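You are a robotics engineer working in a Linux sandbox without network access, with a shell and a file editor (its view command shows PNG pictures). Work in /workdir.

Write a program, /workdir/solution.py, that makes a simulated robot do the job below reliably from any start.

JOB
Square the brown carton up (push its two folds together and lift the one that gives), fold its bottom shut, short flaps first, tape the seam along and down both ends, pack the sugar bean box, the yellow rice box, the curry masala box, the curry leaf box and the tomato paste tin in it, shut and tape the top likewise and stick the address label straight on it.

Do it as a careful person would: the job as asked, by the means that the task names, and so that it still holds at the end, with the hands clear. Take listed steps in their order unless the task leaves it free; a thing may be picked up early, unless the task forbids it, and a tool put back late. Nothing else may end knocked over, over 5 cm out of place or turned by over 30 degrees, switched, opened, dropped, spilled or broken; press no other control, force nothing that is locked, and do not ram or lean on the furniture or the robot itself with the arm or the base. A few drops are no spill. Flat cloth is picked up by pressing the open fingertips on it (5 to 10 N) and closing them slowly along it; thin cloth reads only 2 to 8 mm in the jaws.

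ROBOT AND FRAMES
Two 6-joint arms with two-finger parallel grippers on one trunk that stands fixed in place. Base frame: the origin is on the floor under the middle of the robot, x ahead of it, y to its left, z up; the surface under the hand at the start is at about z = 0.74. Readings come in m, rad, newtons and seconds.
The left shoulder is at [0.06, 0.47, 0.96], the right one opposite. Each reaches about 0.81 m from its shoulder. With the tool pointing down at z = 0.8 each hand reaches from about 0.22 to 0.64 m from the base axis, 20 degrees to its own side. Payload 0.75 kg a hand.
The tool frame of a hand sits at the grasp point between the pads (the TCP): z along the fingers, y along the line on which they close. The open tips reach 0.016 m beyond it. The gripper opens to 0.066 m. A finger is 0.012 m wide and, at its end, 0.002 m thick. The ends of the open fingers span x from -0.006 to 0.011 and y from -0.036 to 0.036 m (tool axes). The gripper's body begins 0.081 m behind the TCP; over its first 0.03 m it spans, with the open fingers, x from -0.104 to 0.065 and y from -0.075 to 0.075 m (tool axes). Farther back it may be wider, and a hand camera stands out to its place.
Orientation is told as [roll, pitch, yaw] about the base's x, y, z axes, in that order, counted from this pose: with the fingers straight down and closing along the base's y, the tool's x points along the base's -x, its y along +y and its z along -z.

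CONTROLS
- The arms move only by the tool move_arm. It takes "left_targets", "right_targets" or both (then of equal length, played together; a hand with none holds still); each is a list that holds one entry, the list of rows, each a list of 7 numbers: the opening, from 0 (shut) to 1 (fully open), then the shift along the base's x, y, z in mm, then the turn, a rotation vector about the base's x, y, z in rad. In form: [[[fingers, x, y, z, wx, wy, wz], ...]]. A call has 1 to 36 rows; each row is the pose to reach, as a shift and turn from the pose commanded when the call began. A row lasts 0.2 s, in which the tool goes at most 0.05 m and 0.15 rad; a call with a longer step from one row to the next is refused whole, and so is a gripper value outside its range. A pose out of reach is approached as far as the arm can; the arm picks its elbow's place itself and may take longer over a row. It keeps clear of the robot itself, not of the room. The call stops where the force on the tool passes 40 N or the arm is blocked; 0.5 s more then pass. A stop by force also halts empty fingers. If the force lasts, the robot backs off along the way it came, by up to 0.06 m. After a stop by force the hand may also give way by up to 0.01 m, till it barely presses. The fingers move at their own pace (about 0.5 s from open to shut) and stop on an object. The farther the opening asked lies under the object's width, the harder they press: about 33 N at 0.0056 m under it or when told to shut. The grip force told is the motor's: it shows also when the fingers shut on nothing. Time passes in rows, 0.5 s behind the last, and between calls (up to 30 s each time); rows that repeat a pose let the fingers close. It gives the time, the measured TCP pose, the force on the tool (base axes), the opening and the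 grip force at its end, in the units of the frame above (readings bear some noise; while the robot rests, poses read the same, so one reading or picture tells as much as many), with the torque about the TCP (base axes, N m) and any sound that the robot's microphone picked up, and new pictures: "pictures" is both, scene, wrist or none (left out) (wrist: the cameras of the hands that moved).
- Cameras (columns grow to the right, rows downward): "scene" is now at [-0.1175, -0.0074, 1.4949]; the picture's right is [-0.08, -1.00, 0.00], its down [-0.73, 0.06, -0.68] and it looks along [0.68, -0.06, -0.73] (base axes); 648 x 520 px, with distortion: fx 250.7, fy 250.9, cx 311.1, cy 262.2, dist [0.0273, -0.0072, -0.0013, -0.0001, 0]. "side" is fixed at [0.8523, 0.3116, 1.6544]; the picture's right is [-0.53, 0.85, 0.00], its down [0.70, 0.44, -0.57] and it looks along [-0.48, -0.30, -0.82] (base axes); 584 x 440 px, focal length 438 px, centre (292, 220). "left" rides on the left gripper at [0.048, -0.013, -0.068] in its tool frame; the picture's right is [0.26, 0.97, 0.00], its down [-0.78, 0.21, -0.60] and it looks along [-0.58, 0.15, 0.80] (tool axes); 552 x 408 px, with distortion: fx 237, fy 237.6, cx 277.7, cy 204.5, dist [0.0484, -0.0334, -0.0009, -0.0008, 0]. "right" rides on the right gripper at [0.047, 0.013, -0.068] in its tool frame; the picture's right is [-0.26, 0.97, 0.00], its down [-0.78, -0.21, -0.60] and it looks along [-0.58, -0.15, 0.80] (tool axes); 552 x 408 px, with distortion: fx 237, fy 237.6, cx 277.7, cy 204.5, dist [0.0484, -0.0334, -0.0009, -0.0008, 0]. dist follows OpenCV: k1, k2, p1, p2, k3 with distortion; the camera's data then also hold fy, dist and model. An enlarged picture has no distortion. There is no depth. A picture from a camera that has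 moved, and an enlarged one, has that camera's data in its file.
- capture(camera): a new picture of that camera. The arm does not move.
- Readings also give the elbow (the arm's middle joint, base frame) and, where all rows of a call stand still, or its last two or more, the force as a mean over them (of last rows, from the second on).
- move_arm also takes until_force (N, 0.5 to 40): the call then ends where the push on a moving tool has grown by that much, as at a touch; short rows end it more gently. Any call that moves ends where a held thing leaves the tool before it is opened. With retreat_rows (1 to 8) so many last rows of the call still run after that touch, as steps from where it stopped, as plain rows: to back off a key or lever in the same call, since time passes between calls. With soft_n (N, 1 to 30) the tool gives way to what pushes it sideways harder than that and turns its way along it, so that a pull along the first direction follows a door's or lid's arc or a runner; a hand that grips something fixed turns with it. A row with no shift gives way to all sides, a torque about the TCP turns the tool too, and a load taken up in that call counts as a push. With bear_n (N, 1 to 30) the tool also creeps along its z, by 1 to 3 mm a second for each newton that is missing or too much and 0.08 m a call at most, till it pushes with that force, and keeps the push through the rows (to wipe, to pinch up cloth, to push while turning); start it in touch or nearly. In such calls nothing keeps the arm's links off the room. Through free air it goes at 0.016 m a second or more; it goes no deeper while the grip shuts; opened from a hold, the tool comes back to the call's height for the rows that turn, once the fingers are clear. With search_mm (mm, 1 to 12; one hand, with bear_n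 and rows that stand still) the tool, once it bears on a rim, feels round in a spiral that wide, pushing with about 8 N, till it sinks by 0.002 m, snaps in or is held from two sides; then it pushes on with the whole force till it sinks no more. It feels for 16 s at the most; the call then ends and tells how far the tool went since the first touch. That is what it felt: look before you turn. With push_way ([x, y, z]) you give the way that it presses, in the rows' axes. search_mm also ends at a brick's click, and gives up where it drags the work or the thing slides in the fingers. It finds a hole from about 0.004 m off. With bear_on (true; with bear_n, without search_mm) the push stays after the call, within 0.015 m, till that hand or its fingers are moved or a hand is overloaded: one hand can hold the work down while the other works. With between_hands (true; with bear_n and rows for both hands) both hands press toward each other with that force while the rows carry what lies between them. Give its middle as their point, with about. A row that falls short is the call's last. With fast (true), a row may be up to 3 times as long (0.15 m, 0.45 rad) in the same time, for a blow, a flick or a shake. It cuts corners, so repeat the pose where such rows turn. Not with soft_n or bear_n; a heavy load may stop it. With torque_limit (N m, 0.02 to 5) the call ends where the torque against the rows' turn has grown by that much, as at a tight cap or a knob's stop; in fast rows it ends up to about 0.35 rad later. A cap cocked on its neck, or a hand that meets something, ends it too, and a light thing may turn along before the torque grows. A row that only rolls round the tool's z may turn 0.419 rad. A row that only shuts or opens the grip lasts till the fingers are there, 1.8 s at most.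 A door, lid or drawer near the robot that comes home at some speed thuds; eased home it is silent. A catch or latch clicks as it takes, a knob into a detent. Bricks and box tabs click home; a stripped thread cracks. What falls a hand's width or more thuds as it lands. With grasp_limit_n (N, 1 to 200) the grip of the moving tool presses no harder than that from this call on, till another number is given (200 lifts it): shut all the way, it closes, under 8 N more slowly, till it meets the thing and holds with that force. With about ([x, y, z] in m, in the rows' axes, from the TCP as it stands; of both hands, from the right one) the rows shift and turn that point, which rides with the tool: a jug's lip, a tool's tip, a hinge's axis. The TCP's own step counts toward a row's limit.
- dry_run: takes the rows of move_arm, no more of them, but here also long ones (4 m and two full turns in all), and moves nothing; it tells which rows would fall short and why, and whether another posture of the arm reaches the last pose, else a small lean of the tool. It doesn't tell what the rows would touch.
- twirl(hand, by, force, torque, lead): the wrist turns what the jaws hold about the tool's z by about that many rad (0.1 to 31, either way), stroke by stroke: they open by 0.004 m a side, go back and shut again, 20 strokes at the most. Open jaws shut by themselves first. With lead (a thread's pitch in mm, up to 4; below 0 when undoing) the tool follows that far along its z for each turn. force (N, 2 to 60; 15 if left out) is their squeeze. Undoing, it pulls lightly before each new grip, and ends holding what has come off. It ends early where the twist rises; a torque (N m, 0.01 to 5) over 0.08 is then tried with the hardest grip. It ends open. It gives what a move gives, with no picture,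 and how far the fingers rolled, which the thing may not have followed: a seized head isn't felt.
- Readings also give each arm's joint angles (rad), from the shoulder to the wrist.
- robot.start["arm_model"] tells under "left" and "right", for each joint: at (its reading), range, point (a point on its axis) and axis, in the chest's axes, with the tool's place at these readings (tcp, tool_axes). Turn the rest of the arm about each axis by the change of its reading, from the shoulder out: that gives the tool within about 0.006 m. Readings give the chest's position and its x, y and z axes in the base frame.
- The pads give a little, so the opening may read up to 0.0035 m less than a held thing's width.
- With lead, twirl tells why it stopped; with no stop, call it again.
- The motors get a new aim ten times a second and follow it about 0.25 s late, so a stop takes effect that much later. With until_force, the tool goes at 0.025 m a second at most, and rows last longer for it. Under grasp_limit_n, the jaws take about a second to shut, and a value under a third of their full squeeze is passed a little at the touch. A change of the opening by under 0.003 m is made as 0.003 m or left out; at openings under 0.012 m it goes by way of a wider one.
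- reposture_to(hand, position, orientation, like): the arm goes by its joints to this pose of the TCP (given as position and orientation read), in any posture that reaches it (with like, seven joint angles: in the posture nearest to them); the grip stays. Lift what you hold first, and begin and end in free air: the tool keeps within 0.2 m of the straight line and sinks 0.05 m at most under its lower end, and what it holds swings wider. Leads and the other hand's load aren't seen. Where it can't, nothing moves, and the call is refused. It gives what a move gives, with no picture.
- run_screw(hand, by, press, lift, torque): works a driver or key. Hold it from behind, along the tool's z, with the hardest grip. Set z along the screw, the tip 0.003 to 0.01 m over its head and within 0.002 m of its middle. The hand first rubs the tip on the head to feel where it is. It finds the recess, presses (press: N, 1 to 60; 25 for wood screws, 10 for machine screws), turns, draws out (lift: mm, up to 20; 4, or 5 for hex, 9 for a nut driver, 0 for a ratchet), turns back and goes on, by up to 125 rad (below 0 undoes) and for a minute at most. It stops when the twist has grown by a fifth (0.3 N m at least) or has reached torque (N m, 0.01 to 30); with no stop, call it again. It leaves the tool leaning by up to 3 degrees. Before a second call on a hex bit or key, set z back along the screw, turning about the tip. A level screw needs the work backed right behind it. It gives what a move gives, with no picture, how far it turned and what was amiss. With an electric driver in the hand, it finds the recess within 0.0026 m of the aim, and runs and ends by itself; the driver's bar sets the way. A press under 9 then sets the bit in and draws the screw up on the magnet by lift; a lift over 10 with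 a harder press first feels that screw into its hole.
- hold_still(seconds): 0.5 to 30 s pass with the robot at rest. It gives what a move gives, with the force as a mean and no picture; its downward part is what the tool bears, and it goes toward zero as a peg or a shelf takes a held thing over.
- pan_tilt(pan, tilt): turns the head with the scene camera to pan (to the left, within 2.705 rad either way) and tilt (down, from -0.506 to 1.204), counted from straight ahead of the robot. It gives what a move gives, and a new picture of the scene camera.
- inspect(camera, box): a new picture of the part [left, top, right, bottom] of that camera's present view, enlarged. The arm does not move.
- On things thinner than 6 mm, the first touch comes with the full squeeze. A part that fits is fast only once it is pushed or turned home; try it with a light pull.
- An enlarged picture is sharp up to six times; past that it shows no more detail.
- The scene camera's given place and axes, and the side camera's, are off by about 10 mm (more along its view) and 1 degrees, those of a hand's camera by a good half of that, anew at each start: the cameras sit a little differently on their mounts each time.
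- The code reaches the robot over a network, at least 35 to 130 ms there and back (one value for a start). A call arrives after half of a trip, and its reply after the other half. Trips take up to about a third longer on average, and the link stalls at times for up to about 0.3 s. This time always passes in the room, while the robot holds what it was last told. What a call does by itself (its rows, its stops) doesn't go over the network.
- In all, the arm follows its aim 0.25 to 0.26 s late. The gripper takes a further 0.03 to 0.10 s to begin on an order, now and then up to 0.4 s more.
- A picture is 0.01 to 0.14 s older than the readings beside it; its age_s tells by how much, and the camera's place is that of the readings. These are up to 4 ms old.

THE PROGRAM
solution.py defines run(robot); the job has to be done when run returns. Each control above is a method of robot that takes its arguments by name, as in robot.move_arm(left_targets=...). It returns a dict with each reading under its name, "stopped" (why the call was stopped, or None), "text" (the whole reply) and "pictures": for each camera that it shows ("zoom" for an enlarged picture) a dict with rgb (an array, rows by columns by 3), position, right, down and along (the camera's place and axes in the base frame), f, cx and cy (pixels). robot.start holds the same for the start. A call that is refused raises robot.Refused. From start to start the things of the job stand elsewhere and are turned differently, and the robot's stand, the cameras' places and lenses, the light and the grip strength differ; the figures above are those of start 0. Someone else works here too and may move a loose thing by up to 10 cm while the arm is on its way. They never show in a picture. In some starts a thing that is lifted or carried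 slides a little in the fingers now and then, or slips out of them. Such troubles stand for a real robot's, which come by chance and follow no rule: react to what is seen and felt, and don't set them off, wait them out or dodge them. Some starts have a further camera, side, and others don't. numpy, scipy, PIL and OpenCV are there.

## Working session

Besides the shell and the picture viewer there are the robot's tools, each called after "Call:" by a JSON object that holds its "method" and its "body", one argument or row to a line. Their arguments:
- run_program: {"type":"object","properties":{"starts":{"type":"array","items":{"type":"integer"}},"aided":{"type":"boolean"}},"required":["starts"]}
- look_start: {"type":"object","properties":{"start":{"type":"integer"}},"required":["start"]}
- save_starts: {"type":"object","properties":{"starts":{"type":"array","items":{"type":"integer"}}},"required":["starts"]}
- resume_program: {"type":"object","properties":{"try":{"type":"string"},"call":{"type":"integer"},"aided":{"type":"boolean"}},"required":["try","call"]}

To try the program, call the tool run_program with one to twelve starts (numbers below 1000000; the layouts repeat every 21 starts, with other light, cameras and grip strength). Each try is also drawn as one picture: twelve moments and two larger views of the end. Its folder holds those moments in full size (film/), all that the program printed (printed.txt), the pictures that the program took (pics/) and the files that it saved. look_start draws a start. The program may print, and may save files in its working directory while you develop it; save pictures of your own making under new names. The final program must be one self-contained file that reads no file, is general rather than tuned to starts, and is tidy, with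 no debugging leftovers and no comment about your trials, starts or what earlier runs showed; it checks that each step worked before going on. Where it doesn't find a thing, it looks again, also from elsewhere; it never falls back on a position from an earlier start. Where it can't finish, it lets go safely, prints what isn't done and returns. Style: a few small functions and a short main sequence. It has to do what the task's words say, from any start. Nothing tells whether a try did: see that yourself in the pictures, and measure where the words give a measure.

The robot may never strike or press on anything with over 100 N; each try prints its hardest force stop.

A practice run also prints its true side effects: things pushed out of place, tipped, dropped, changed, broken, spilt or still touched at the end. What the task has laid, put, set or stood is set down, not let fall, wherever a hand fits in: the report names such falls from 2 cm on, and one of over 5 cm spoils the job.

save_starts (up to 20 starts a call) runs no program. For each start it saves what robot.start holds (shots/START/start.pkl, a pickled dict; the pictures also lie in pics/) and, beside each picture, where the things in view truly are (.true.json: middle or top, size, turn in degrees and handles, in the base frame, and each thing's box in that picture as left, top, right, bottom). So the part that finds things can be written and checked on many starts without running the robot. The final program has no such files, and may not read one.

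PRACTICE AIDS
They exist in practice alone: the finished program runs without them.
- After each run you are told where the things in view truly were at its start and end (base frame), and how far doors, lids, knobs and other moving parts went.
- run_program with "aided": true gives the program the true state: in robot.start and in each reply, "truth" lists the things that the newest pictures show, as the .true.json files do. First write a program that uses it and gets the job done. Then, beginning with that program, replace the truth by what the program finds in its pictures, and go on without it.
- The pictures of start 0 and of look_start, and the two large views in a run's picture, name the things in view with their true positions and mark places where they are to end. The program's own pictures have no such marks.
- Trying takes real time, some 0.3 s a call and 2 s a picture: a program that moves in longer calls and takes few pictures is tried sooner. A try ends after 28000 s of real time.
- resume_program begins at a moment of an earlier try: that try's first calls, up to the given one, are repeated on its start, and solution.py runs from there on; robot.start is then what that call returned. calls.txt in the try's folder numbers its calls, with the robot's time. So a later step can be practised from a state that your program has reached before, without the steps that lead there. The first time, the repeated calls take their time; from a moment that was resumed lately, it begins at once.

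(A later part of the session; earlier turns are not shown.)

```bash
cd /workdir; ls; wc -l src/*; cat src/a_core.py
```

```text
__pycache__
b.sh
crop.py
dev
final.sh
l.sh
mont.py
names.py
pics
runs
shots
solution.py
src
start0
sum.sh
tmp
walls.py
x.sh
   467 src/a_core.py
   371 src/b_vision.py
   205 src/c_eyes.py
   368 src/d_erect.py
   307 src/e_tape.py
    92 src/f_turn.py
   227 src/g_pack.py
   134 src/h_label.py
    38 src/i_main.py
   106 src/z_dbg.py
  2315 total
"""Erect a carton, tape its bottom, pack it, tape its top and label it."""
import contextlib
import copy
import itertools
import re

import cv2
import numpy as np
from scipy.spatial.transform import Rotation

X, Y, Z = np.eye(3)
TABLE = 0.74
DOWN = np.diag([-1.0, 1.0, -1.0])
TIP, JAWS = 0.0165, 0.066
ROW_TIME = 0.2
SHOULDER, PARKED = np.array([[0.06, -0.47, 0.96], [0.33, -0.42, 1.05]])
NO_LOAD = (0.0, np.zeros(3))
JOINT_LIMITS = np.array([[-1.2, 2.0], [-1.81, 1.22], [0.04, 3.10], [-3.05, 3.05], [-1.83, 2.19], [-3.05, 3.05]])
JOINT_STIFFNESS = np.array([250.0, 270.0, 250.0, 80.0, 120.0, 60.0])


class Failed(Exception):
    """A step of the job could not be done."""


# ---------------------------------------------------------------- geometry

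def vec(*values):
    return np.array(values, float)


def norm(v):
    return float(np.linalg.norm(v))


def unit(v):
    return np.asarray(v, float) / np.linalg.norm(v)


def turn(rotation_vector):
    return Rotation.from_rotvec(rotation_vector).as_matrix()


def rot(axis, degrees):
    return turn(unit(axis) * np.radians(degrees))


def rotvec(R):
    return Rotation.from_matrix(R).as_rotvec()


def tool(along, closing):
    """Tool axes with the fingers pointing along one direction and closing along another."""
    z = unit(along)
    y = unit(closing - np.dot(closing, z) * z)
    return np.column_stack([np.cross(y, z), y, z])


def facing(along, closing, side=Z):
    """Of the two tool postures for these directions, the one with the hand's wide side (its -x) towards the given side."""
    return min((tool(along, s * closing) for s in (1, -1)), key=lambda R: R[:, 0] @ side)


def by_tip(tip, R, x=0.005):
    """The tool pose that puts the fingertips at a point; x picks a place across their 12 mm."""
    return tip - R @ vec(x, 0, TIP), R


def between(a, b, share):
    return a[0] + share * (b[0] - a[0]), turn(share * rotvec(b[1] @ a[1].T)) @ a[1]


def apart(a, b, metres, radians):
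    """The distance of two poses, counted in steps of the given size."""
    return max(norm(b[0] - a[0]) / metres, norm(rotvec(b[1] @ a[1].T)) / radians)


def heading(yaw):
    return vec(np.cos(yaw), np.sin(yaw), 0)


def about_y(a):
    c, s = np.cos(a), np.sin(a)
    return np.array([[c, 0, s], [0, 1, 0], [-s, 0, c]])


def about_z(a):
    c, s = np.cos(a), np.sin(a)
    return np.array([[c, -s, 0], [s, c, 0], [0, 0, 1]])


def wrap(a, period=2 * np.pi):
    return (a + period / 2) % period - period / 2


# ---------------------------------------------------------------- arms

def chain(side, q):
    """Tool position and axes, and the points and axes of the six joints (side: 1 right, -1 left)."""
    shoulder = SHOULDER * [1, side, 1]
    upper = about_z(side * q[0]) @ about_y(q[1])
    elbow = shoulder + upper @ vec(0.0595, 0, 0.3)
    fore = upper @ about_y(q[2])
    wrist = elbow + 0.3 * fore[:, 2]
    hand = fore @ about_z(side * q[3]) @ about_y(q[4])
    points = np.array([shoulder, shoulder, elbow, wrist, wrist, wrist])
    axes = np.array([side * Z, upper[:, 1], upper[:, 1], side * fore[:, 2], hand[:, 1], side * hand[:, 2]])
    return wrist + 0.1998 * hand[:, 2], hand @ about_z(side * q[5]), points, axes


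def joints_for(side, p, R, near=None):
    """Joint angles for a tool pose; of the two wrist postures, the one nearer to the given angles."""
    d = p - 0.1998 * R[:, 2] - SHOULDER * [1, side, 1]
    upper, offset = np.hypot(0.0595, 0.3), np.arctan2(0.0595, 0.3)
    waist = np.arctan2(d[1], d[0])
    bend = np.arccos(np.clip((d @ d - upper ** 2 - 0.09) / (0.6 * upper), -1, 1))
    lean = np.arctan2(np.hypot(d[0], d[1]), d[2]) - np.arctan2(0.3 * np.sin(bend), upper + 0.3 * np.cos(bend))
    M = (about_z(waist) @ about_y(lean + bend)).T @ R
    options = [vec(side * waist, lean - offset, bend + offset, side * np.arctan2(f * M[1, 2], f * M[0, 2]),
                   f * np.arccos(np.clip(M[2, 2], -1, 1)), side * np.arctan2(f * M[2, 1], -f * M[2, 0]))
               for f in (1, -1)]
    if near is None:
        return options[0]
    return min((near + wrap(q - near) for q in options), key=lambda q: norm(q - near))


class Arm:
    """One arm, with a model of how far its soft joints trail their command."""

    def __init__(self, name, side):
        self.name, self.side, self.shoulder = name, side, SHOULDER * [1, side, 1]
        self.grip = 1.0
        self.offset = np.zeros(6)
        self.way = np.zeros(6)
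        self.trim = np.zeros(6)
        self.load = NO_LOAD
        self.friction = vec(0.003, 0.018, 0.0075, 0.002, 0.003, 0.003)
        self.sag = vec(0, 0.0031, 0.0012, 0.012, 0.006, 0)
        self.doubt = [np.diag([(0.4 * f) ** 2, (0.3 * s) ** 2]) for f, s in zip(self.friction, self.sag)]

    def read(self, reply):
        n = self.name
        self.read_p = vec(*reply[n + '_position'])
        self.read_R = Rotation.from_euler('xyz', reply[n + '_orientation']).as_matrix() @ DOWN
        coarse = np.delete(vec(*reply[n + '_joint angles']), 2)
        fine = joints_for(self.side, self.read_p, self.read_R, coarse)
        self.q = (fine if np.abs(fine - coarse).max() < 0.008 else coarse) + self.offset
        self.p, self.R = chain(self.side, self.q)[:2]
        self.force = vec(*reply[n + '_contact_force'])
        self.width = reply[n + '_gripper_width']

    def rezero(self, offset):
        change, self.offset = offset - self.offset, offset
        self.q = self.q + change
        self.p, self.R = chain(self.side, self.q)[:2]
        self.aim_at(self.aim_q + change)

    def outward(self, at):
        """The level direction from the shoulder to a point."""
        return unit((at - self.shoulder) * [1, 1, 0])

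    def within(self, at, radius):
        """A point, drawn in level to so far from the shoulder if it lies farther."""
        return at - max((at - self.shoulder) @ self.outward(at) - radius, 0) * self.outward(at)

    def margin(self, q):
        """How far (rad) a posture is from joint limits and from a stretched elbow."""
        q = q - self.offset
        return min((q - JOINT_LIMITS[:, 0]).min(), (JOINT_LIMITS[:, 1] - q).min(), q[2] - 0.35)

    def follow(self, poses, q):
        """Joint angles along straight lines through the poses from posture q, and the margin of that way."""
        way, worst = [], self.margin(q)
        for pose in poses:
            start = chain(self.side, q)[:2]
            count = int(apart(start, pose, 0.03, 0.12)) + 1
            for t in np.arange(1, count + 1) / count:
                last, q = q, joints_for(self.side, *between(start, pose, t), q)
                worst = min(worst, self.margin(q), max(0.6 - np.abs(q - last).max(), 0.03))
            way.append(q)
        return way, worst

    def posture(self, poses, allowed=lambda q: True):
        """The wrist posture at the first pose from which all the poses are best reached, and its margin."""
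        q = joints_for(self.side, *poses[0])
        options = [q, wrap(q * [1, 1, 1, 1, -1, 1] + [0, 0, 0, np.pi, 0, np.pi])]
        margins = [self.follow(poses, q)[1] if allowed(q) else -1 for q in options]
        best = int(np.argmax([min(m, 0.3) - 0.01 * np.abs(q[[3, 5]]).sum() for m, q in zip(margins, options)]))
        return options[best], margins[best]

    def terms(self, q, way):
        """Per joint: friction term, own weight's torque, and the give under what the hand carries."""
        p, R, points, axes = chain(self.side, q)

        def torque(weight, at):
            return np.einsum('ij,ij->i', axes, np.cross(at - points, weight * Z))

        own = (torque(3.9, points[2]) * [1, 1, 0, 0, 0, 0]
               + torque(9.8, (points[2] + points[3]) / 2) * [1, 1, 1, 0, 0, 0] + torque(8.8, p - 0.12 * R[:, 2]))
        carried = torque(self.load[0], p + R @ self.load[1])
        drag = way * vec(1, 0.62 + 0.06 * abs(own[1] + carried[1]), 1, 1, 1, 1)
        return drag, own, carried / JOINT_STIFFNESS

    def lead(self, q, way):
        """How far the command has to lie beyond the joint angles wanted."""
        drag, own, give = self.terms(q, way)
        return self.friction * drag + self.sag * own + give

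    def command(self, q, way):
        return chain(self.side, q - self.offset + self.lead(q, way) + self.trim)[:2]

    def observed_lead(self):
        return joints_for(self.side, *self.sent, self.q) + self.offset - self.q

    def learn(self, moved):
        """Refine the joint model after a move through free air; after a stop, refine the guess of the command instead."""
        if self.adrift:
            self.sent = self.command(self.q, self.way)
            return
        miss = self.observed_lead() - self.lead(self.q, self.way)
        drag, own, _ = self.terms(self.q, self.way)
        for i in np.flatnonzero(moved & (np.abs(miss) < 0.025)):
            h = vec(drag[i], own[i])
            gain = self.doubt[i] @ h / (h @ self.doubt[i] @ h + 0.003 ** 2)
            self.friction[i] += gain[0] * miss[i]
            self.sag[i] += gain[1] * miss[i]
            self.doubt[i] = self.doubt[i] - np.outer(gain, h @ self.doubt[i])

    def aim_at(self, q):
        self.aim_q = q
        self.aim_p, self.aim_R = chain(self.side, q)[:2]

    def lag(self, way):
        """How far the arm is held back in a direction; it presses with about 1.2 N for each millimetre."""
        return (self.aim_p - self.p) @ way

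    def holds(self, thickness):
        return self.grip == 0 and abs(self.width - thickness) < min(0.6 * thickness, 0.008)

    def resume_from_reading(self):
        """After a stop the command is not told; take it from where the arm rests."""
        self.way, self.trim, self.adrift = np.zeros(6), np.zeros(6), True
        self.aim_at(self.q)
        self.sent = self.command(self.q, self.way)


def lay_rows(paths, speed, spin):
    """Cut each arm's waypoints (position, axes, grip; None keeps a value) into rows of joint angles and grip."""
    now = {a: (a.aim_p, a.aim_R, a.grip, a.aim_q) for a in paths}
    rows = {a: [] for a in paths}
    for k in range(max(map(len, paths.values()))):
        goal, count = {}, 1.0
        for a, path in paths.items():
            given = tuple(path[min(k, len(path) - 1)]) + (None, None)
            goal[a] = tuple(old if new is None else new for new, old in zip(given[:3], now[a]))
            count = max(count, apart(now[a], goal[a], speed * ROW_TIME, spin * ROW_TIME))
        count = int(np.ceil(count - 1e-6))
        for a in paths:
            q = now[a][3]
            for t in np.arange(1, count + 1) / count:
                q = joints_for(a.side, *between(now[a], goal[a], t), q)
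                rows[a].append((q, goal[a][2]))
            now[a] = (*goal[a], q)
    return rows


def next_call(rows):
    """The commands of one call, in steps that the robot accepts: (poses, their row, how many rows are done by then)."""
    now, steps = {a: a.sent for a in rows[0]}, []
    for k, row in enumerate(rows):
        goal = {a: a.command(q, way) for a, (q, _, way) in row.items()}
        count = int(max(apart(now[a], goal[a], 0.049, 0.148) for a in row)) + 1
        steps += [({a: between(now[a], goal[a], n / count) for a in row}, row, k + n // count) for n in range(1, count + 1)]
        now = goal
    return steps[:int(np.ceil(len(steps) / np.ceil(len(steps) / 36)))]


class Rig:
    """The robot: both arms and the cameras."""

    def __init__(self, robot):
        self.robot = robot
        self.left, self.right = Arm('left', -1), Arm('right', 1)
        self.arms = (self.left, self.right)
        self.sounds = ''
        self.note(robot.start)
        for arm in self.arms:
            arm.resume_from_reading()

    def note(self, reply):
        if 'left_position' in reply:
            for arm in self.arms:
                arm.read(reply)
        self.sounds += ' '.join(re.findall(r'heard: .*', reply['text']))
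        return reply

    def call(self, name, **arguments):
        return self.note(getattr(self.robot, name)(**arguments))

    def assume(self, arm, q):
        """Go to a posture through free air, by an absolute pose, so that the command is known exactly."""
        try:
            self.reposture(arm, q)
        except self.robot.Refused:
            raised = joints_for(arm.side, PARKED * [1, arm.side, 1], DOWN)[:3]
            for goal in (np.r_[raised, arm.aim_q[3:]], np.r_[raised, q[3:]], q):
                self.sweep(arm, goal)

    def reposture(self, arm, q):
        arm.way, arm.trim = np.zeros(6), np.zeros(6)
        p, R = arm.command(q, arm.way)
        self.call('reposture_to', hand=arm.name, position=p.tolist(), like=np.insert(q, 2, 0).tolist(),
                  orientation=Rotation.from_matrix(R @ DOWN).as_euler('xyz').tolist())
        arm.sent, arm.adrift = (p, R), False
        arm.aim_at(q)

    def park(self, *arms):
        for arm in arms or self.arms:
            if not self.parked(arm):
                self.assume(arm, joints_for(arm.side, PARKED * [1, arm.side, 1], DOWN))

    def parked(self, arm):
        return apart((arm.aim_p, arm.aim_R), (PARKED * [1, arm.side, 1], DOWN), 0.001, 0.01) < 1

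    def play(self, rows, **options):
        """Send each arm's rows of (joint angles, grip, friction way); go on after a row that falls a little short."""
        rows = [dict(zip(rows, row)) for row in zip(*rows.values())]
        while rows:
            steps = next_call(rows)
            targets = {a.name + '_targets': [[[float(row[a][1]), *(1000 * (poses[a][0] - a.sent[0])).tolist(),
                                               *rotvec(poses[a][1] @ a.sent[1].T).tolist()] for poses, row, _ in steps]]
                       for a in rows[0]}
            reply = self.call('move_arm', **targets, **options)
            short = re.findall(r'(left|right) hand out of reach.*?row (\d+).*?short by ([\d.]+) m', reply['text'])
            poses, row, done = steps[min((int(n) for _, n, _ in short), default=len(steps)) - 1]
            for a, (q, a.grip, a.way) in row.items():
                a.sent = a.command(a.q, a.way) if any(name == a.name for name, _, _ in short) else poses[a]
                a.aim_at(joints_for(a.side, *chain(a.side, q)[:2], a.q))
            if reply['stopped'] or any(float(metres) > 0.035 for _, _, metres in short):
                for a in self.arms if reply['stopped'] else row:
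                    a.adrift = True
                    if a in row or not self.parked(a):
                        a.resume_from_reading()
                raise Failed(reply['stopped'] or 'a pose was out of reach')
            rows = rows[max(done, 1) if short else done:]

    def move(self, paths, speed=0.2, spin=0.7, hold=0, free=False, **options):
        """Move the arms through their waypoints together; free says that they touch nothing at the end.

        Where the joints' friction turns round, its slack is taken up first, lest the standing arm count as blocked."""
        rows, travel, slack = {}, {}, {}
        for arm, laid in lay_rows(paths, speed, spin).items():
            q0, way, run = arm.aim_q, arm.way, np.zeros(6)
            rows[arm] = []
            for q, grip in laid + laid[-1:] * hold:
                step = q - q0
                run = np.where(step * run < 0, step, run + step)
                q0, way = q, np.clip(way + step / 0.0015, -1, 1)
                rows[arm].append((q, grip, way))
            travel[arm] = np.abs(run) > 0.03
            if free:
                arm.trim = np.zeros(6)
            way = rows[arm][0][2]
            if norm(arm.command(arm.aim_q, way)[0] - arm.sent[0]) > 0.022:
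                log(f'[{self.n}] slack', arm.name, round(norm(arm.command(arm.aim_q, way)[0] - arm.sent[0]), 3))  #D
                slack[arm] = [(arm.aim_q, arm.grip, (arm.way + way) / 2)]
        self.play(slack)
        self.play(rows, **options)
        if free:
            for arm in paths:
                arm.learn(travel[arm])

    def sweep(self, arm, q, arch=0.0):
        """Go straight by the joints, which may take the wrist through its stretched posture.

        The shoulder lifts the tool where it would dip, and midway to so much above its lower end."""
        change, level = q - arm.aim_q, min(arm.aim_p[2], chain(arm.side, q)[0][2])
        way = [arm.aim_q]
        for t in np.linspace(0, 1, int(np.abs(change * [2, 2, 2, 1, 1, 1]).max() / 0.1) + 2)[1:]:
            way.append(arm.aim_q + t * change)
            p = chain(arm.side, way[-1])[0]
            way[-1][1] -= max(level + arch * np.sin(np.pi * t) - p[2], 0) / max(norm((p - arm.shoulder)[:2]), 0.2)
        arm.trim = np.zeros(6)
        self.play({arm: [(after, arm.grip, np.sign(after - before)) for before, after in zip(way, way[1:])]})
        arm.learn(np.zeros(6, bool))
        if norm(arm.q - q) > 0.6:
            raise Failed(f'the {arm.name} arm did not reach its posture')

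    def go(self, arm, p=None, R=None, grip=None, **options):
        self.move({arm: [(p, R, grip)]}, **options)

    def shift(self, arm, d, **options):
        self.go(arm, arm.aim_p + d, **options)

    def glide(self, arm, p, R, like=None):
        """Through free air: straight where the wrist allows it, else by the joints."""
        (q,), margin = arm.follow([(p, R)], arm.aim_q)
        if margin > 0.05 and (like is None or norm(q - like) < 0.1):
            self.go(arm, p, R, speed=0.25, free=True)
        else:
            self.assume(arm, arm.posture([(p, R)])[0] if like is None else like)

    def reach(self, arm, poses, grip=None, height=1.08):
        """Travel above everything to the first of the poses, in a posture that suits them all."""
        p, R = poses[0]
        wrist = vec(p[0], p[1], max(height, p[2])) - 0.2 * R[:, 2]
        above = arm.within(wrist, np.sqrt(0.59 ** 2 - (wrist - arm.shoulder)[2] ** 2)) + 0.2 * R[:, 2]
        q, margin = arm.posture(poses)
        if margin < 0:
            raise Failed(f'the {arm.name} hand cannot reach {np.round(p, 2)}')
        if arm.aim_p[2] < height - 0.01:
            self.glide(arm, vec(*arm.aim_p[:2], height), arm.aim_R)
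        if grip is not None and grip != arm.grip:
            self.go(arm, grip=grip)
        high = joints_for(arm.side, above, R, q)
        self.glide(arm, above, R, high if arm.margin(high) > 0.05 else None)
        self.glide(arm, p, R, q)

    def settle(self, *arms, within=0.0015, tries=2):
        """In free air, take out what is left of the joints' lag."""
        for _ in range(tries):
            rows = {}
            for a in arms:
                if norm(a.aim_p - a.p) > within or norm(rotvec(a.aim_R @ a.R.T)) > 8 * within:
                    error = a.aim_q - a.q
                    way = np.where(np.abs(error) > 0.0015, np.sign(error), a.way)
                    seen = a.observed_lead() - a.lead(a.q, a.way)
                    a.trim = np.where(way * a.way > 0, seen, 0.3 * seen).clip(-0.03, 0.03)
                    rows[a] = [(a.aim_q, a.grip, way)] * 2
            if rows:
                self.play(rows)

    def pinch(self, ways, thickness):
        """Bring the open fingers along their ways, shut them, and check that they hold something so thick."""
        self.move(ways, speed=0.06, free=True)
        self.settle(*ways)
        if any(norm(arm.aim_p - arm.p) > 0.012 for arm in ways):
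            raise Failed('the fingers did not get to what they were to grip')
        self.move({arm: [(None, None, 0)] for arm in ways}, hold=4)
        self.show('pinch', *ways)  #D
        if not all(arm.holds(thickness) for arm in ways):
            raise Failed('the fingers missed what they were to grip')

    def withdraw(self, *arms):
        """Let go, draw the hands back and up, and park them."""
        arms = [arm for arm in arms or self.arms if not self.parked(arm)]
        for arm in arms:
            self.go(arm, grip=min(arm.width / JAWS + 0.3, 1), hold=2, grasp_limit_n=200)
            arm.load = NO_LOAD
        for arm in arms:
            for way in (-0.05 * arm.aim_R[:, 2], 0.05 * Z, 0.05 * Z, 0.05 * Z):
                if arm.aim_p[2] < 1.07 and arm.follow([(arm.aim_p + way, arm.aim_R)], arm.aim_q)[1] > 0.03:
                    with contextlib.suppress(Failed):
                        self.shift(arm, way, speed=0.08)
        for arm in arms:
            self.park(arm)

    def retry(self, step, *arms, tries=3):
        """Do a step; if it fails, withdraw the arms and begin it anew."""
        for left in reversed(range(tries)):
            try:
                return step()
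            except (Failed, self.robot.Refused) as trouble:
                self.trouble(trouble)  #D
                if not left:
                    raise Failed(trouble) from None
                self.withdraw(*arms)
```

```bash
cd /workdir; cat src/d_erect.py
```

```text
# ---------------------------------------------------------------- squaring up

WORKING_YAW = np.radians(160)
WORKING_POSE = vec(*SPOT[:2], WORKING_YAW)


def nail(arm, at, u, lean=16):
    """The pose that sets the edge of the shut fingertips against a fold of the lying carton."""
    n = np.cross(Z, u)
    return by_tip(at, facing(rot(n, arm.side * lean) @ -Z, n, arm.side * u), 0.011)


def nail_of(p, R):
    return p + R @ vec(0.011, 0, TIP)


def at_fold(arm, pose, out, up, lean=16, ahead=-0.02):
    """The nail pose so far beyond one fold of the flat carton, and above the table."""
    return nail(arm, on_table([vec(arm.side * (0.205 + out), ahead, up)], pose)[0], heading(pose[2]), lean)


def on_sheet(arm, pose, up=0.013):
    """The pose that presses on the flat carton; only upright fingers touch it with their rubber."""
    return at_fold(arm, pose, -0.05, up, 3, -0.036)


def beside_fold(arm, pose):
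    return at_fold(arm, pose, 0.01, 0.001)


def plan_squaring(rig, bench, pose):
    """Where to slide the flat carton so that both hands have room at its folds, and which goods are then in the way."""
    hands = [at_fold(arm, vec(0, 0, 0), *place) for arm, *place in (
        (rig.right, 0.012, 0), (rig.left, 0.012, 0), (rig.left, -0.017, 0.012, 25), (rig.left, -0.045, 0.027, 33))]
    hands = np.concatenate([p - TABLE * Z + hand_points(0) @ R.T for p, R in hands])
    hands, sheet = hands[hands[:, 2] < 0.09], lattice((-0.205, 0.205), (-0.137, 0.137), (0.005, 0.005), step=0.025)
    limit = max(on_table([sheet], pose)[0][:, 0].max(), 0.53)
    fixed = np.array([*on_table(FEEDER, bench.label), *on_table(GUN, bench.gun.pose)])
    in_working_place = {thing for thing, at in bench.goods.items() if clearance(filling(thing, at), WORKING_PLACE) < 0}

    def judge(goal):
        way = [on_table([sheet], pose + t * (goal - pose))[0] for t in (0.3, 0.6, 1) if (goal != pose).any()]
        points = np.concatenate(on_table([hands], goal) + way)
        goods = {thing for thing, at in bench.goods.items() if clearance(points, solid(thing.size, at)[None]) < 0.004}
        ahead, touches = 0.205 * np.cos(goal[2]), [(beside_fold, goal)] + [(on_sheet, pose), (on_sheet, goal)] * bool(way)
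        margin = min(arm.margin(joints_for(arm.side, *touch(arm, at))) for arm in rig.arms for touch, at in touches)
        cost = (sum(1 + thing.round for thing in goods - in_working_place) + 4 * moved(pose, goal, 0.2) + 0.2 * bool(way)
                - 300 * min(clearance(points, fixed), 0.01) + 100 * max(points[:, 0].max() - limit, 0) * bool(way)
                + 100 * max(0.35 - goal[0] - ahead, 0) + 50 * max(0.31 - goal[0] + ahead, 0) + 20 * (margin < 0.15))
        return cost, goal, goods | in_working_place

    shifts = itertools.product(np.arange(-2, 5) * 0.02, np.arange(-2, 7) * 0.02, np.radians(range(-15, 16, 5)))
    return min((judge(pose + shift) for shift in shifts), key=lambda plan: plan[0])[1:]


def touch_down(job, pose, touch):
    """Set both hands down on or beside the flat carton; slanting towards the shoulder keeps the joints' friction low."""
    rig = job.rig
    ends = {arm: touch(arm, pose) for arm in rig.arms}
    ways = {arm: [(p + rise * Z + 0.008 * arm.outward(p), R) for rise in (0.07, 0.011)] for arm, (p, R) in ends.items()}
    for arm in rig.arms:
        rig.reach(arm, ways[arm] + [ends[arm]], 0, height=0.95)
    if not still_flat(job.eyes, pose):
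        raise Failed('the carton has been moved')
    rig.move({arm: way[1:] for arm, way in ways.items()}, speed=0.06)
    rig.move({arm: [end] for arm, end in ends.items()}, speed=0.02)
    rig.show('down')  #D
    if any(arm.lag(-Z) > 0.0065 for arm in rig.arms):
        raise Failed('the fingers did not get down to the carton')


def slide_flat(job, pose, goal):
    """Press lightly on the flat carton and slide it along the table."""
    rig = job.rig
    touch_down(job, pose, on_sheet)
    rig.move({arm: [on_sheet(arm, at, 0.008 + arm.lag(-Z)) for at in (pose, goal)] for arm in rig.arms}, speed=0.04)
    rig.show('slid')  #D
    rig.move({arm: [(arm.p + 0.05 * Z,)] for arm in rig.arms}, speed=0.06)
    rig.park()


def make_room(job):
    """Move the goods that are in the way, and bring the flat carton to where it can be squared."""
    rig, bench = job.rig, job.bench
    bench.look()
    pose = locate_flat(job.eyes)[0]
    goal, goods = plan_squaring(rig, bench, pose)
    log('room', pose, goal - pose, [thing.name for thing in goods])  #D
    needed = [solid((0.41, 0.27, 0.1), pose), solid((0.52, 0.28, 0.1), goal), *WORKING_PLACE]
    for thing in filter(goods.__contains__, GOODS):
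        rig.retry(lambda: bench.set_aside(thing, flat(pose), needed), tries=4)
    if moved(pose, goal, 0.2) > 0.005:
        slide_flat(job, pose, goal)
    job.carton = locate_flat(job.eyes, goal)[0]
    log('slid', job.carton - goal); rig.ang()  #D
    if moved(job.carton, goal, 0.2) > 0.025:
        raise Failed('the flat carton did not get to its place')


def push_folds(rig, u, push, height):
    """Press the folds together, each just where its two layers meet: the left hand stands and the right one pushes.

    The hands move one way only, since their joints' friction spoils small steps to and fro."""
    left, right = rig.arms
    stop, level = left.p - 0.002 * u, right.p[2] + height
    rig.move({right: [(right.p + (height + 0.011) * Z + 0.002 * u,), (right.p + (height + 0.004) * Z,)]}, speed=0.03)
    for _ in range(16):
        log(round(left.lag(u), 4), round(right.lag(-u), 4), np.round([(left.p - stop) @ u, left.p[2] - stop[2], right.p[2] - level], 4), left.force, right.force)  #D
        missing, above = push - right.lag(-u), max(right.p[2] - level, 0) * (right.lag(-u) < 0.004)
        if missing < 0.001:
            return
        step = 0.0005 if above > 0.0015 else min(missing + 0.001, 0.006)
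        rig.move({left: [(left.aim_p + max((stop - left.p) @ u, 0) * u,)], right: [(right.aim_p - step * u - above * Z,)]}, speed=0.03)
        if left.p[2] > stop[2] + 0.004 or right.p[2] > level + 0.006:
            break
    ease_off(rig, u)
    raise Failed('the fingers slid over the folds')


def ease_off(rig, u):
    rig.move({arm: [(arm.p + 0.006 * arm.side * u + 0.002 * Z,)] for arm in rig.arms}, speed=0.05)


def raise_fold(rig, u):
    """Lift the right fold and bend the walls past square, so that they spring back to it."""
    left, right = rig.arms
    stop, fold = nail_of(left.aim_p, left.aim_R), nail_of(right.p, right.R)
    back, push, span = left.lag(u), right.lag(-u), norm(left.p - right.p)

    def slope(degrees):
        return u * np.cos(np.radians(degrees)) + Z * np.sin(np.radians(degrees))

    def pushing(d):
        slide = np.interp(d, (25, 85), (0, 0.05)) * u
        ease = np.interp(d, (15, 40), (0, 1)) * ((0.003 - back) * u + 0.001 * Z) + np.interp(d, (25, 85), (0, 0.032)) * slope(d)
        press = np.interp(d, (15, 40, 70, 85, 135), (push, 0.005, 0.006, 0.009, 0.008))
        corner = WIDTH * (slope(d) - slope(2)) - press * slope(np.interp(d, (0, 60, 85, 135), (0, 30, 75, 120)))
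        return {left: nail(left, stop + slide + ease, u, np.interp(d, (15, 85), (16, 33))), right: nail(right, fold + slide + corner, u)}

    def bend(arms, angles, speed=0.06):
        rig.move({arm: [pushing(d)[arm] for d in angles] for arm in arms}, speed=speed, spin=0.4)

    bend(rig.arms, (6, 10, 15, 22, 28), speed=0.02)
    rig.show(f'28: {span - norm(left.p - right.p):.4f}'); rig.snap(); rig.ang()  #D
    if not 0.004 < span - norm(left.p - right.p) < 0.02:
        bend(rig.arms, (20, 12, 4))
        ease_off(rig, u)
        raise Failed('the carton did not open')
    bend(rig.arms, np.linspace(35, 87, 8))
    rig.show('87'); rig.snap(); rig.ang()  #D
    rig.shift(left, 0.08 * Z - 0.09 * u)
    rig.park(left)
    bend([right], np.linspace(94, 135, 6))
    rig.show('135', right); rig.snap(); rig.ang()  #D
    rig.call('hold_still', seconds=12)
    bend([right], np.linspace(128, 100, 4))
    rig.shift(right, 0.06 * Z + 0.03 * u, speed=0.08)
    rig.park(right)


def square_up(job):
    pushes = iter(((0.018, 0.0083), (0.02, 0.0095), (0.02, 0.007), (0.021, 0.0083), (0.022, 0.0105)))

    def attempt():
        make_room(job)
        touch_down(job, job.carton, beside_fold)
        push_folds(job.rig, heading(job.carton[2]), *next(pushes))
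        raise_fold(job.rig, heading(job.carton[2]))

    job.rig.retry(attempt, tries=5)
    job.see(tube, near=job.carton - 0.04 * heading(job.carton[2]))


def let_go(rig, *arms):
    """Open the fingers and draw them up off what they held."""
    rig.move({arm: [(None, None, 0.5)] for arm in arms}, hold=2)
    rig.move({arm: [(arm.aim_p + 0.06 * Z, tool(-Z, arm.aim_R[:, 1]))] for arm in arms}, speed=0.08)
    rig.park(*arms)


def plan_standing(rig, pose):
    """Both hands' ways from the short bottom flaps of the lying carton till it stands, and its pose then."""
    centre, yaw = vec(*pose[:2], TABLE), pose[2]
    u, n = heading(yaw), heading(yaw + np.pi / 2)
    swing_room = max(STAND[-1, 0] + 0.19 + 0.12 * abs(u[0]) - centre[0], 0) * X

    def carried(arm, share, clear):
        Q = rot(Z, (-90 - np.degrees(yaw)) * share) @ rot(u, -90 * share)
        up = clear + 0.136 * np.sin(share * np.pi / 2) + 0.0885 * np.cos(share * np.pi / 2)
        held = arm.side * u * (LENGTH + CARD) / 2 - 0.114 * n + min(0.035, pitch / 700) * Z
        return centre + (stand - centre) * share + swing_room * (1 - share) * (clear > 0) + up * Z + Q @ held, Q @ R

    steps = [(0, 0)] + [(share, 0.055 - 0.04 * share) for share in np.linspace(0, 1, 7)] + [(1, 0)]
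    for x, pitch in itertools.product(np.arange(0.37, 0.26, -0.015), (33, 26, 20, 14)):
        stand, R = vec(x, -0.025, TABLE), facing(rot(u, -pitch) @ n, u)
        ways = {arm: [(carried(arm, 0, 0)[0] - 0.05 * R[:, 2], R)] + [carried(arm, *step) for step in steps] for arm in rig.arms}
        if all(arm.posture(way)[1] > 0.1 and all(clearance(p + HAND @ R.T, STAND[None]) > 0.006 for p, _ in way[:2])
               for arm, way in ways.items()):
            log('pitch', pitch, round(x, 3))  #D
            return ways, vec(*stand[:2], np.pi / 2)
    raise Failed('the lying carton is out of reach')


def carry_by_flaps(rig, ways):
    """Pinch a flap with each hand at the second pose of its way, follow the ways and let go; a stop is left to the next look."""
    for arm, way in ways.items():
        rig.reach(arm, way, 0.6)
    rig.pinch({arm: way[1:2] for arm, way in ways.items()}, CARD)
    with contextlib.suppress(Failed):
        rig.move({arm: way[2:] for arm, way in ways.items()}, speed=0.1, spin=0.5)
    rig.show('carried'); rig.snap(); rig.ang()  #D
    let_go(rig, *ways)


def stand_up(job):
    """Pinch the short bottom flaps of the lying carton and stand it on its top flaps."""
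    job.see(tube)
    ways, standing = plan_standing(job.rig, job.carton)
    carry_by_flaps(job.rig, ways)
    job.see(upturned, (0, 0), near=standing)


def turn_endwise(job):
    """Lift the upturned carton by its short flaps, clear of the table's edge, and turn it to the working place."""
    def way(arm, lean, side):
        def holding(share, clear):
            box = Box(job.carton[:3] + share * (WORKING_POSE - job.carton[:3]), RIMS[upturned])
            return box.at(-arm.side * (LENGTH + CARD) / 2, 0, 0.064 + clear), facing(lean * box.w - Z, box.m, side * box.w)

        p, R = holding(0, 0)
        return [(p - 0.05 * R[:, 2], R), (p, R)] + [holding(share, 0.014) for share in np.linspace(0, 1, 8)] + [holding(1, 0)]

    def best_way(arm):
        return max((way(arm, arm.side * lean, side) for lean in (0.3, 0.15, 0.45, 0, 0.6) for side in (arm.side, -arm.side)),
                   key=lambda poses: min(arm.posture(poses)[1], 0.2))

    job.see(upturned, (0, 0))
    carry_by_flaps(job.rig, {arm: best_way(arm) for arm in job.rig.arms})
    job.see(upturned, (0, 0), near=WORKING_POSE)
    if moved(job.carton[:3], WORKING_POSE, 0.12) > 0.025:
        raise Failed('the carton did not get to the working place')


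# ---------------------------------------------------------------- folding

RIMS = {upturned: 0.186, closing: 0.1025}


class Flap:
    """A flap of the standing carton: a point of its hinge, the outward way, and the tool's axes for each of its angles."""

    def __init__(self, hinge, out, axes, rest=0):
        self.hinge, self.out, self.axes, self.rest = hinge, out, axes, rest

    def pose(self, degrees, off=0.005):
        c, s, r = *heading(np.radians(degrees))[:2], np.interp(degrees, (55, 100), (0.07, 0.045))
        return by_tip(self.hinge + r * (c * Z - s * self.out) + off * (c * self.out + s * Z), self.axes(degrees), 0)

    def arc(self, first, last, count):
        return [self.pose(degrees) for degrees in np.linspace(first, last, count)]


def fold(rig, flaps, angle):
    """Fold flaps in, each with the shut fingers of one hand, and hold them."""
    ways = {arm: [flap.pose(flap.rest, 0.03)] + flap.arc(flap.rest, angle, 12) for arm, flap in flaps.items()}
    for arm, way in ways.items():
        rig.reach(arm, way, 0, height=flaps[arm].hinge[2] + 0.13)
    rig.move(ways, speed=0.08)
    rig.snap(); rig.ang('held'); rig.show('', *flaps)  #D
    if any(norm(arm.aim_p - arm.p) > 0.028 for arm in flaps):
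        release(rig, flaps, angle)
        raise Failed('a flap did not give way')


def release(rig, flaps, angle):
    rig.move({arm: flap.arc(angle, 30, 6) + [(flap.pose(0)[0] + 0.04 * Z,)] for arm, flap in flaps.items()}, speed=0.1)


def crease(rig, flaps):
    """Fold long flaps right down, making up for the arms' give, and hold them long enough to keep the bend."""
    fold(rig, flaps, 94)
    rig.move({arm: [(arm.aim_p - np.clip(arm.lag(-Z) - 0.006, 0, 0.012) * Z,)] for arm in flaps}, speed=0.04)
    rig.snap(); rig.ang('crease'); rig.show('', *flaps)  #D
    rig.call('hold_still', seconds=8)
    release(rig, flaps, 94)


def far_flap(box, across=0.0):
    def axes(angle):
        lean = np.interp(angle, (0, 45, 90), (0.2, 0.33, 0.25)) * box.m - np.interp(angle, (0, 15, 45), (0.35, 0.3, 0)) * box.w
        return facing(-Z - lean, box.w, -box.m)

    return Flap(box.at(-LENGTH / 2, across, -0.004), -box.m, axes)


def long_flap(box, arm, along=0.0, rest=0):
    out = -arm.side * box.w
    return Flap(box.at(along) + WIDTH / 2 * out, out, lambda _: facing(-Z - 0.8 * out, box.m, out), rest)


def fold_short(job):
    """Bend both short bottom flaps far in, so that they spring back to level."""
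    rig = job.rig
    see_at_work(job, upturned, (0, 0), (70, 0))
    box = Box(job.carton, RIMS[upturned])
    near = Flap(box.at(LENGTH / 2, 0, -0.004), box.m,
                lambda angle: facing(-Z - np.interp(angle, (60, 130), (0.5, 0.1)) * box.m, box.w, box.m))
    flaps = {rig.left: near, rig.right: far_flap(box)}
    fold(rig, flaps, 162)
    rig.call('hold_still', seconds=8)
    release(rig, flaps, 162)
    rig.park()
    job.see(upturned, (95, 0), (45, 0))
    box = Box(job.carton, RIMS[upturned])
    view = job.eyes.scene(box.top, 0.2)
    log('level', [round(float(box.lightness(view, along)), 2) for along in (0.085, -0.085)])  #D
    if min(box.lightness(view, along) for along in (0.085, -0.085)) < 1.2:
        raise Failed('the short flaps sprang back')


def hold_shut(rig, box):
    """Press both long flaps down near the near end, with one open finger of the left hand on each."""
    p, R = by_tip(box.at(0.08), facing(-Z - 0.3 * box.m, box.w, box.m), 0)
    rig.reach(rig.left, [(p + 0.08 * Z, R), (p, R)], 1.0, height=p[2] + 0.09)
    rig.go(rig.left, p - 0.014 * Z, speed=0.05)
    rig.show('hold', rig.left)  #D
    if not 0.008 < rig.left.lag(-Z) < 0.024:
        raise Failed('the long flaps did not come to lie flat')


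def fold_long(job, shape):
    """Crease both long flaps down over the short ones, and hold them shut."""
    rig = job.rig
    see_at_work(job, shape, (95, 0), (95, 55), (90, 85))
    for _ in range(2):
        crease(rig, {arm: long_flap(Box(job.carton, RIMS[shape]), arm) for arm in rig.arms})
        rig.park()
        if job.see(shape, (95, 55), (95, 15), (90, 85))[1] > 35:
            break
    hold_shut(rig, Box(job.carton, RIMS[shape]))


def fold_top(job):
    """Shut the packed carton. The goods leave only the far flap room to be bent far in, so one hand always holds."""
    rig, (left, right) = job.rig, job.rig.arms
    splay = job.see(opened, (-35, -35))[::-1]
    box = Box(job.carton, RIMS[closing])
    far = far_flap(box, 0.015)
    near = Flap(box.at(LENGTH / 2, 0.028, -0.004), box.m,
                lambda angle: facing(-Z - np.interp(angle, (40, 90), (0.5, 0.27)) * box.m - 0.18 * box.w, box.m, -box.w))
    flaps = {arm: long_flap(box, arm, -0.02, rest) for arm, rest in zip(rig.arms, splay)}
    fold(rig, {left: near, right: far}, 95)
    rig.shift(left, -0.024 * Z, speed=0.04)
    rig.move({right: far.arc(105, 162, 6)}, speed=0.08)
    rig.snap(); rig.ang('far'); rig.show()  #D
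    rig.call('hold_still', seconds=8)
    rig.move({right: far.arc(162, 110, 4) + [(far.pose(110)[0] + 0.09 * Z - 0.035 * box.m,)]}, speed=0.1)
    fold(rig, {right: flaps[right]}, 93)
    rig.shift(right, -0.014 * Z, speed=0.04)
    rig.snap(); rig.ang('right'); rig.show()  #D
    rig.shift(left, 0.12 * Z, speed=0.1)
    crease(rig, {left: flaps[left]})
    hold_shut(rig, box)
    rig.snap(); rig.ang('shut')  #D
    rig.shift(right, 0.08 * Z - 0.06 * box.w, speed=0.1)
    rig.park(right)
```

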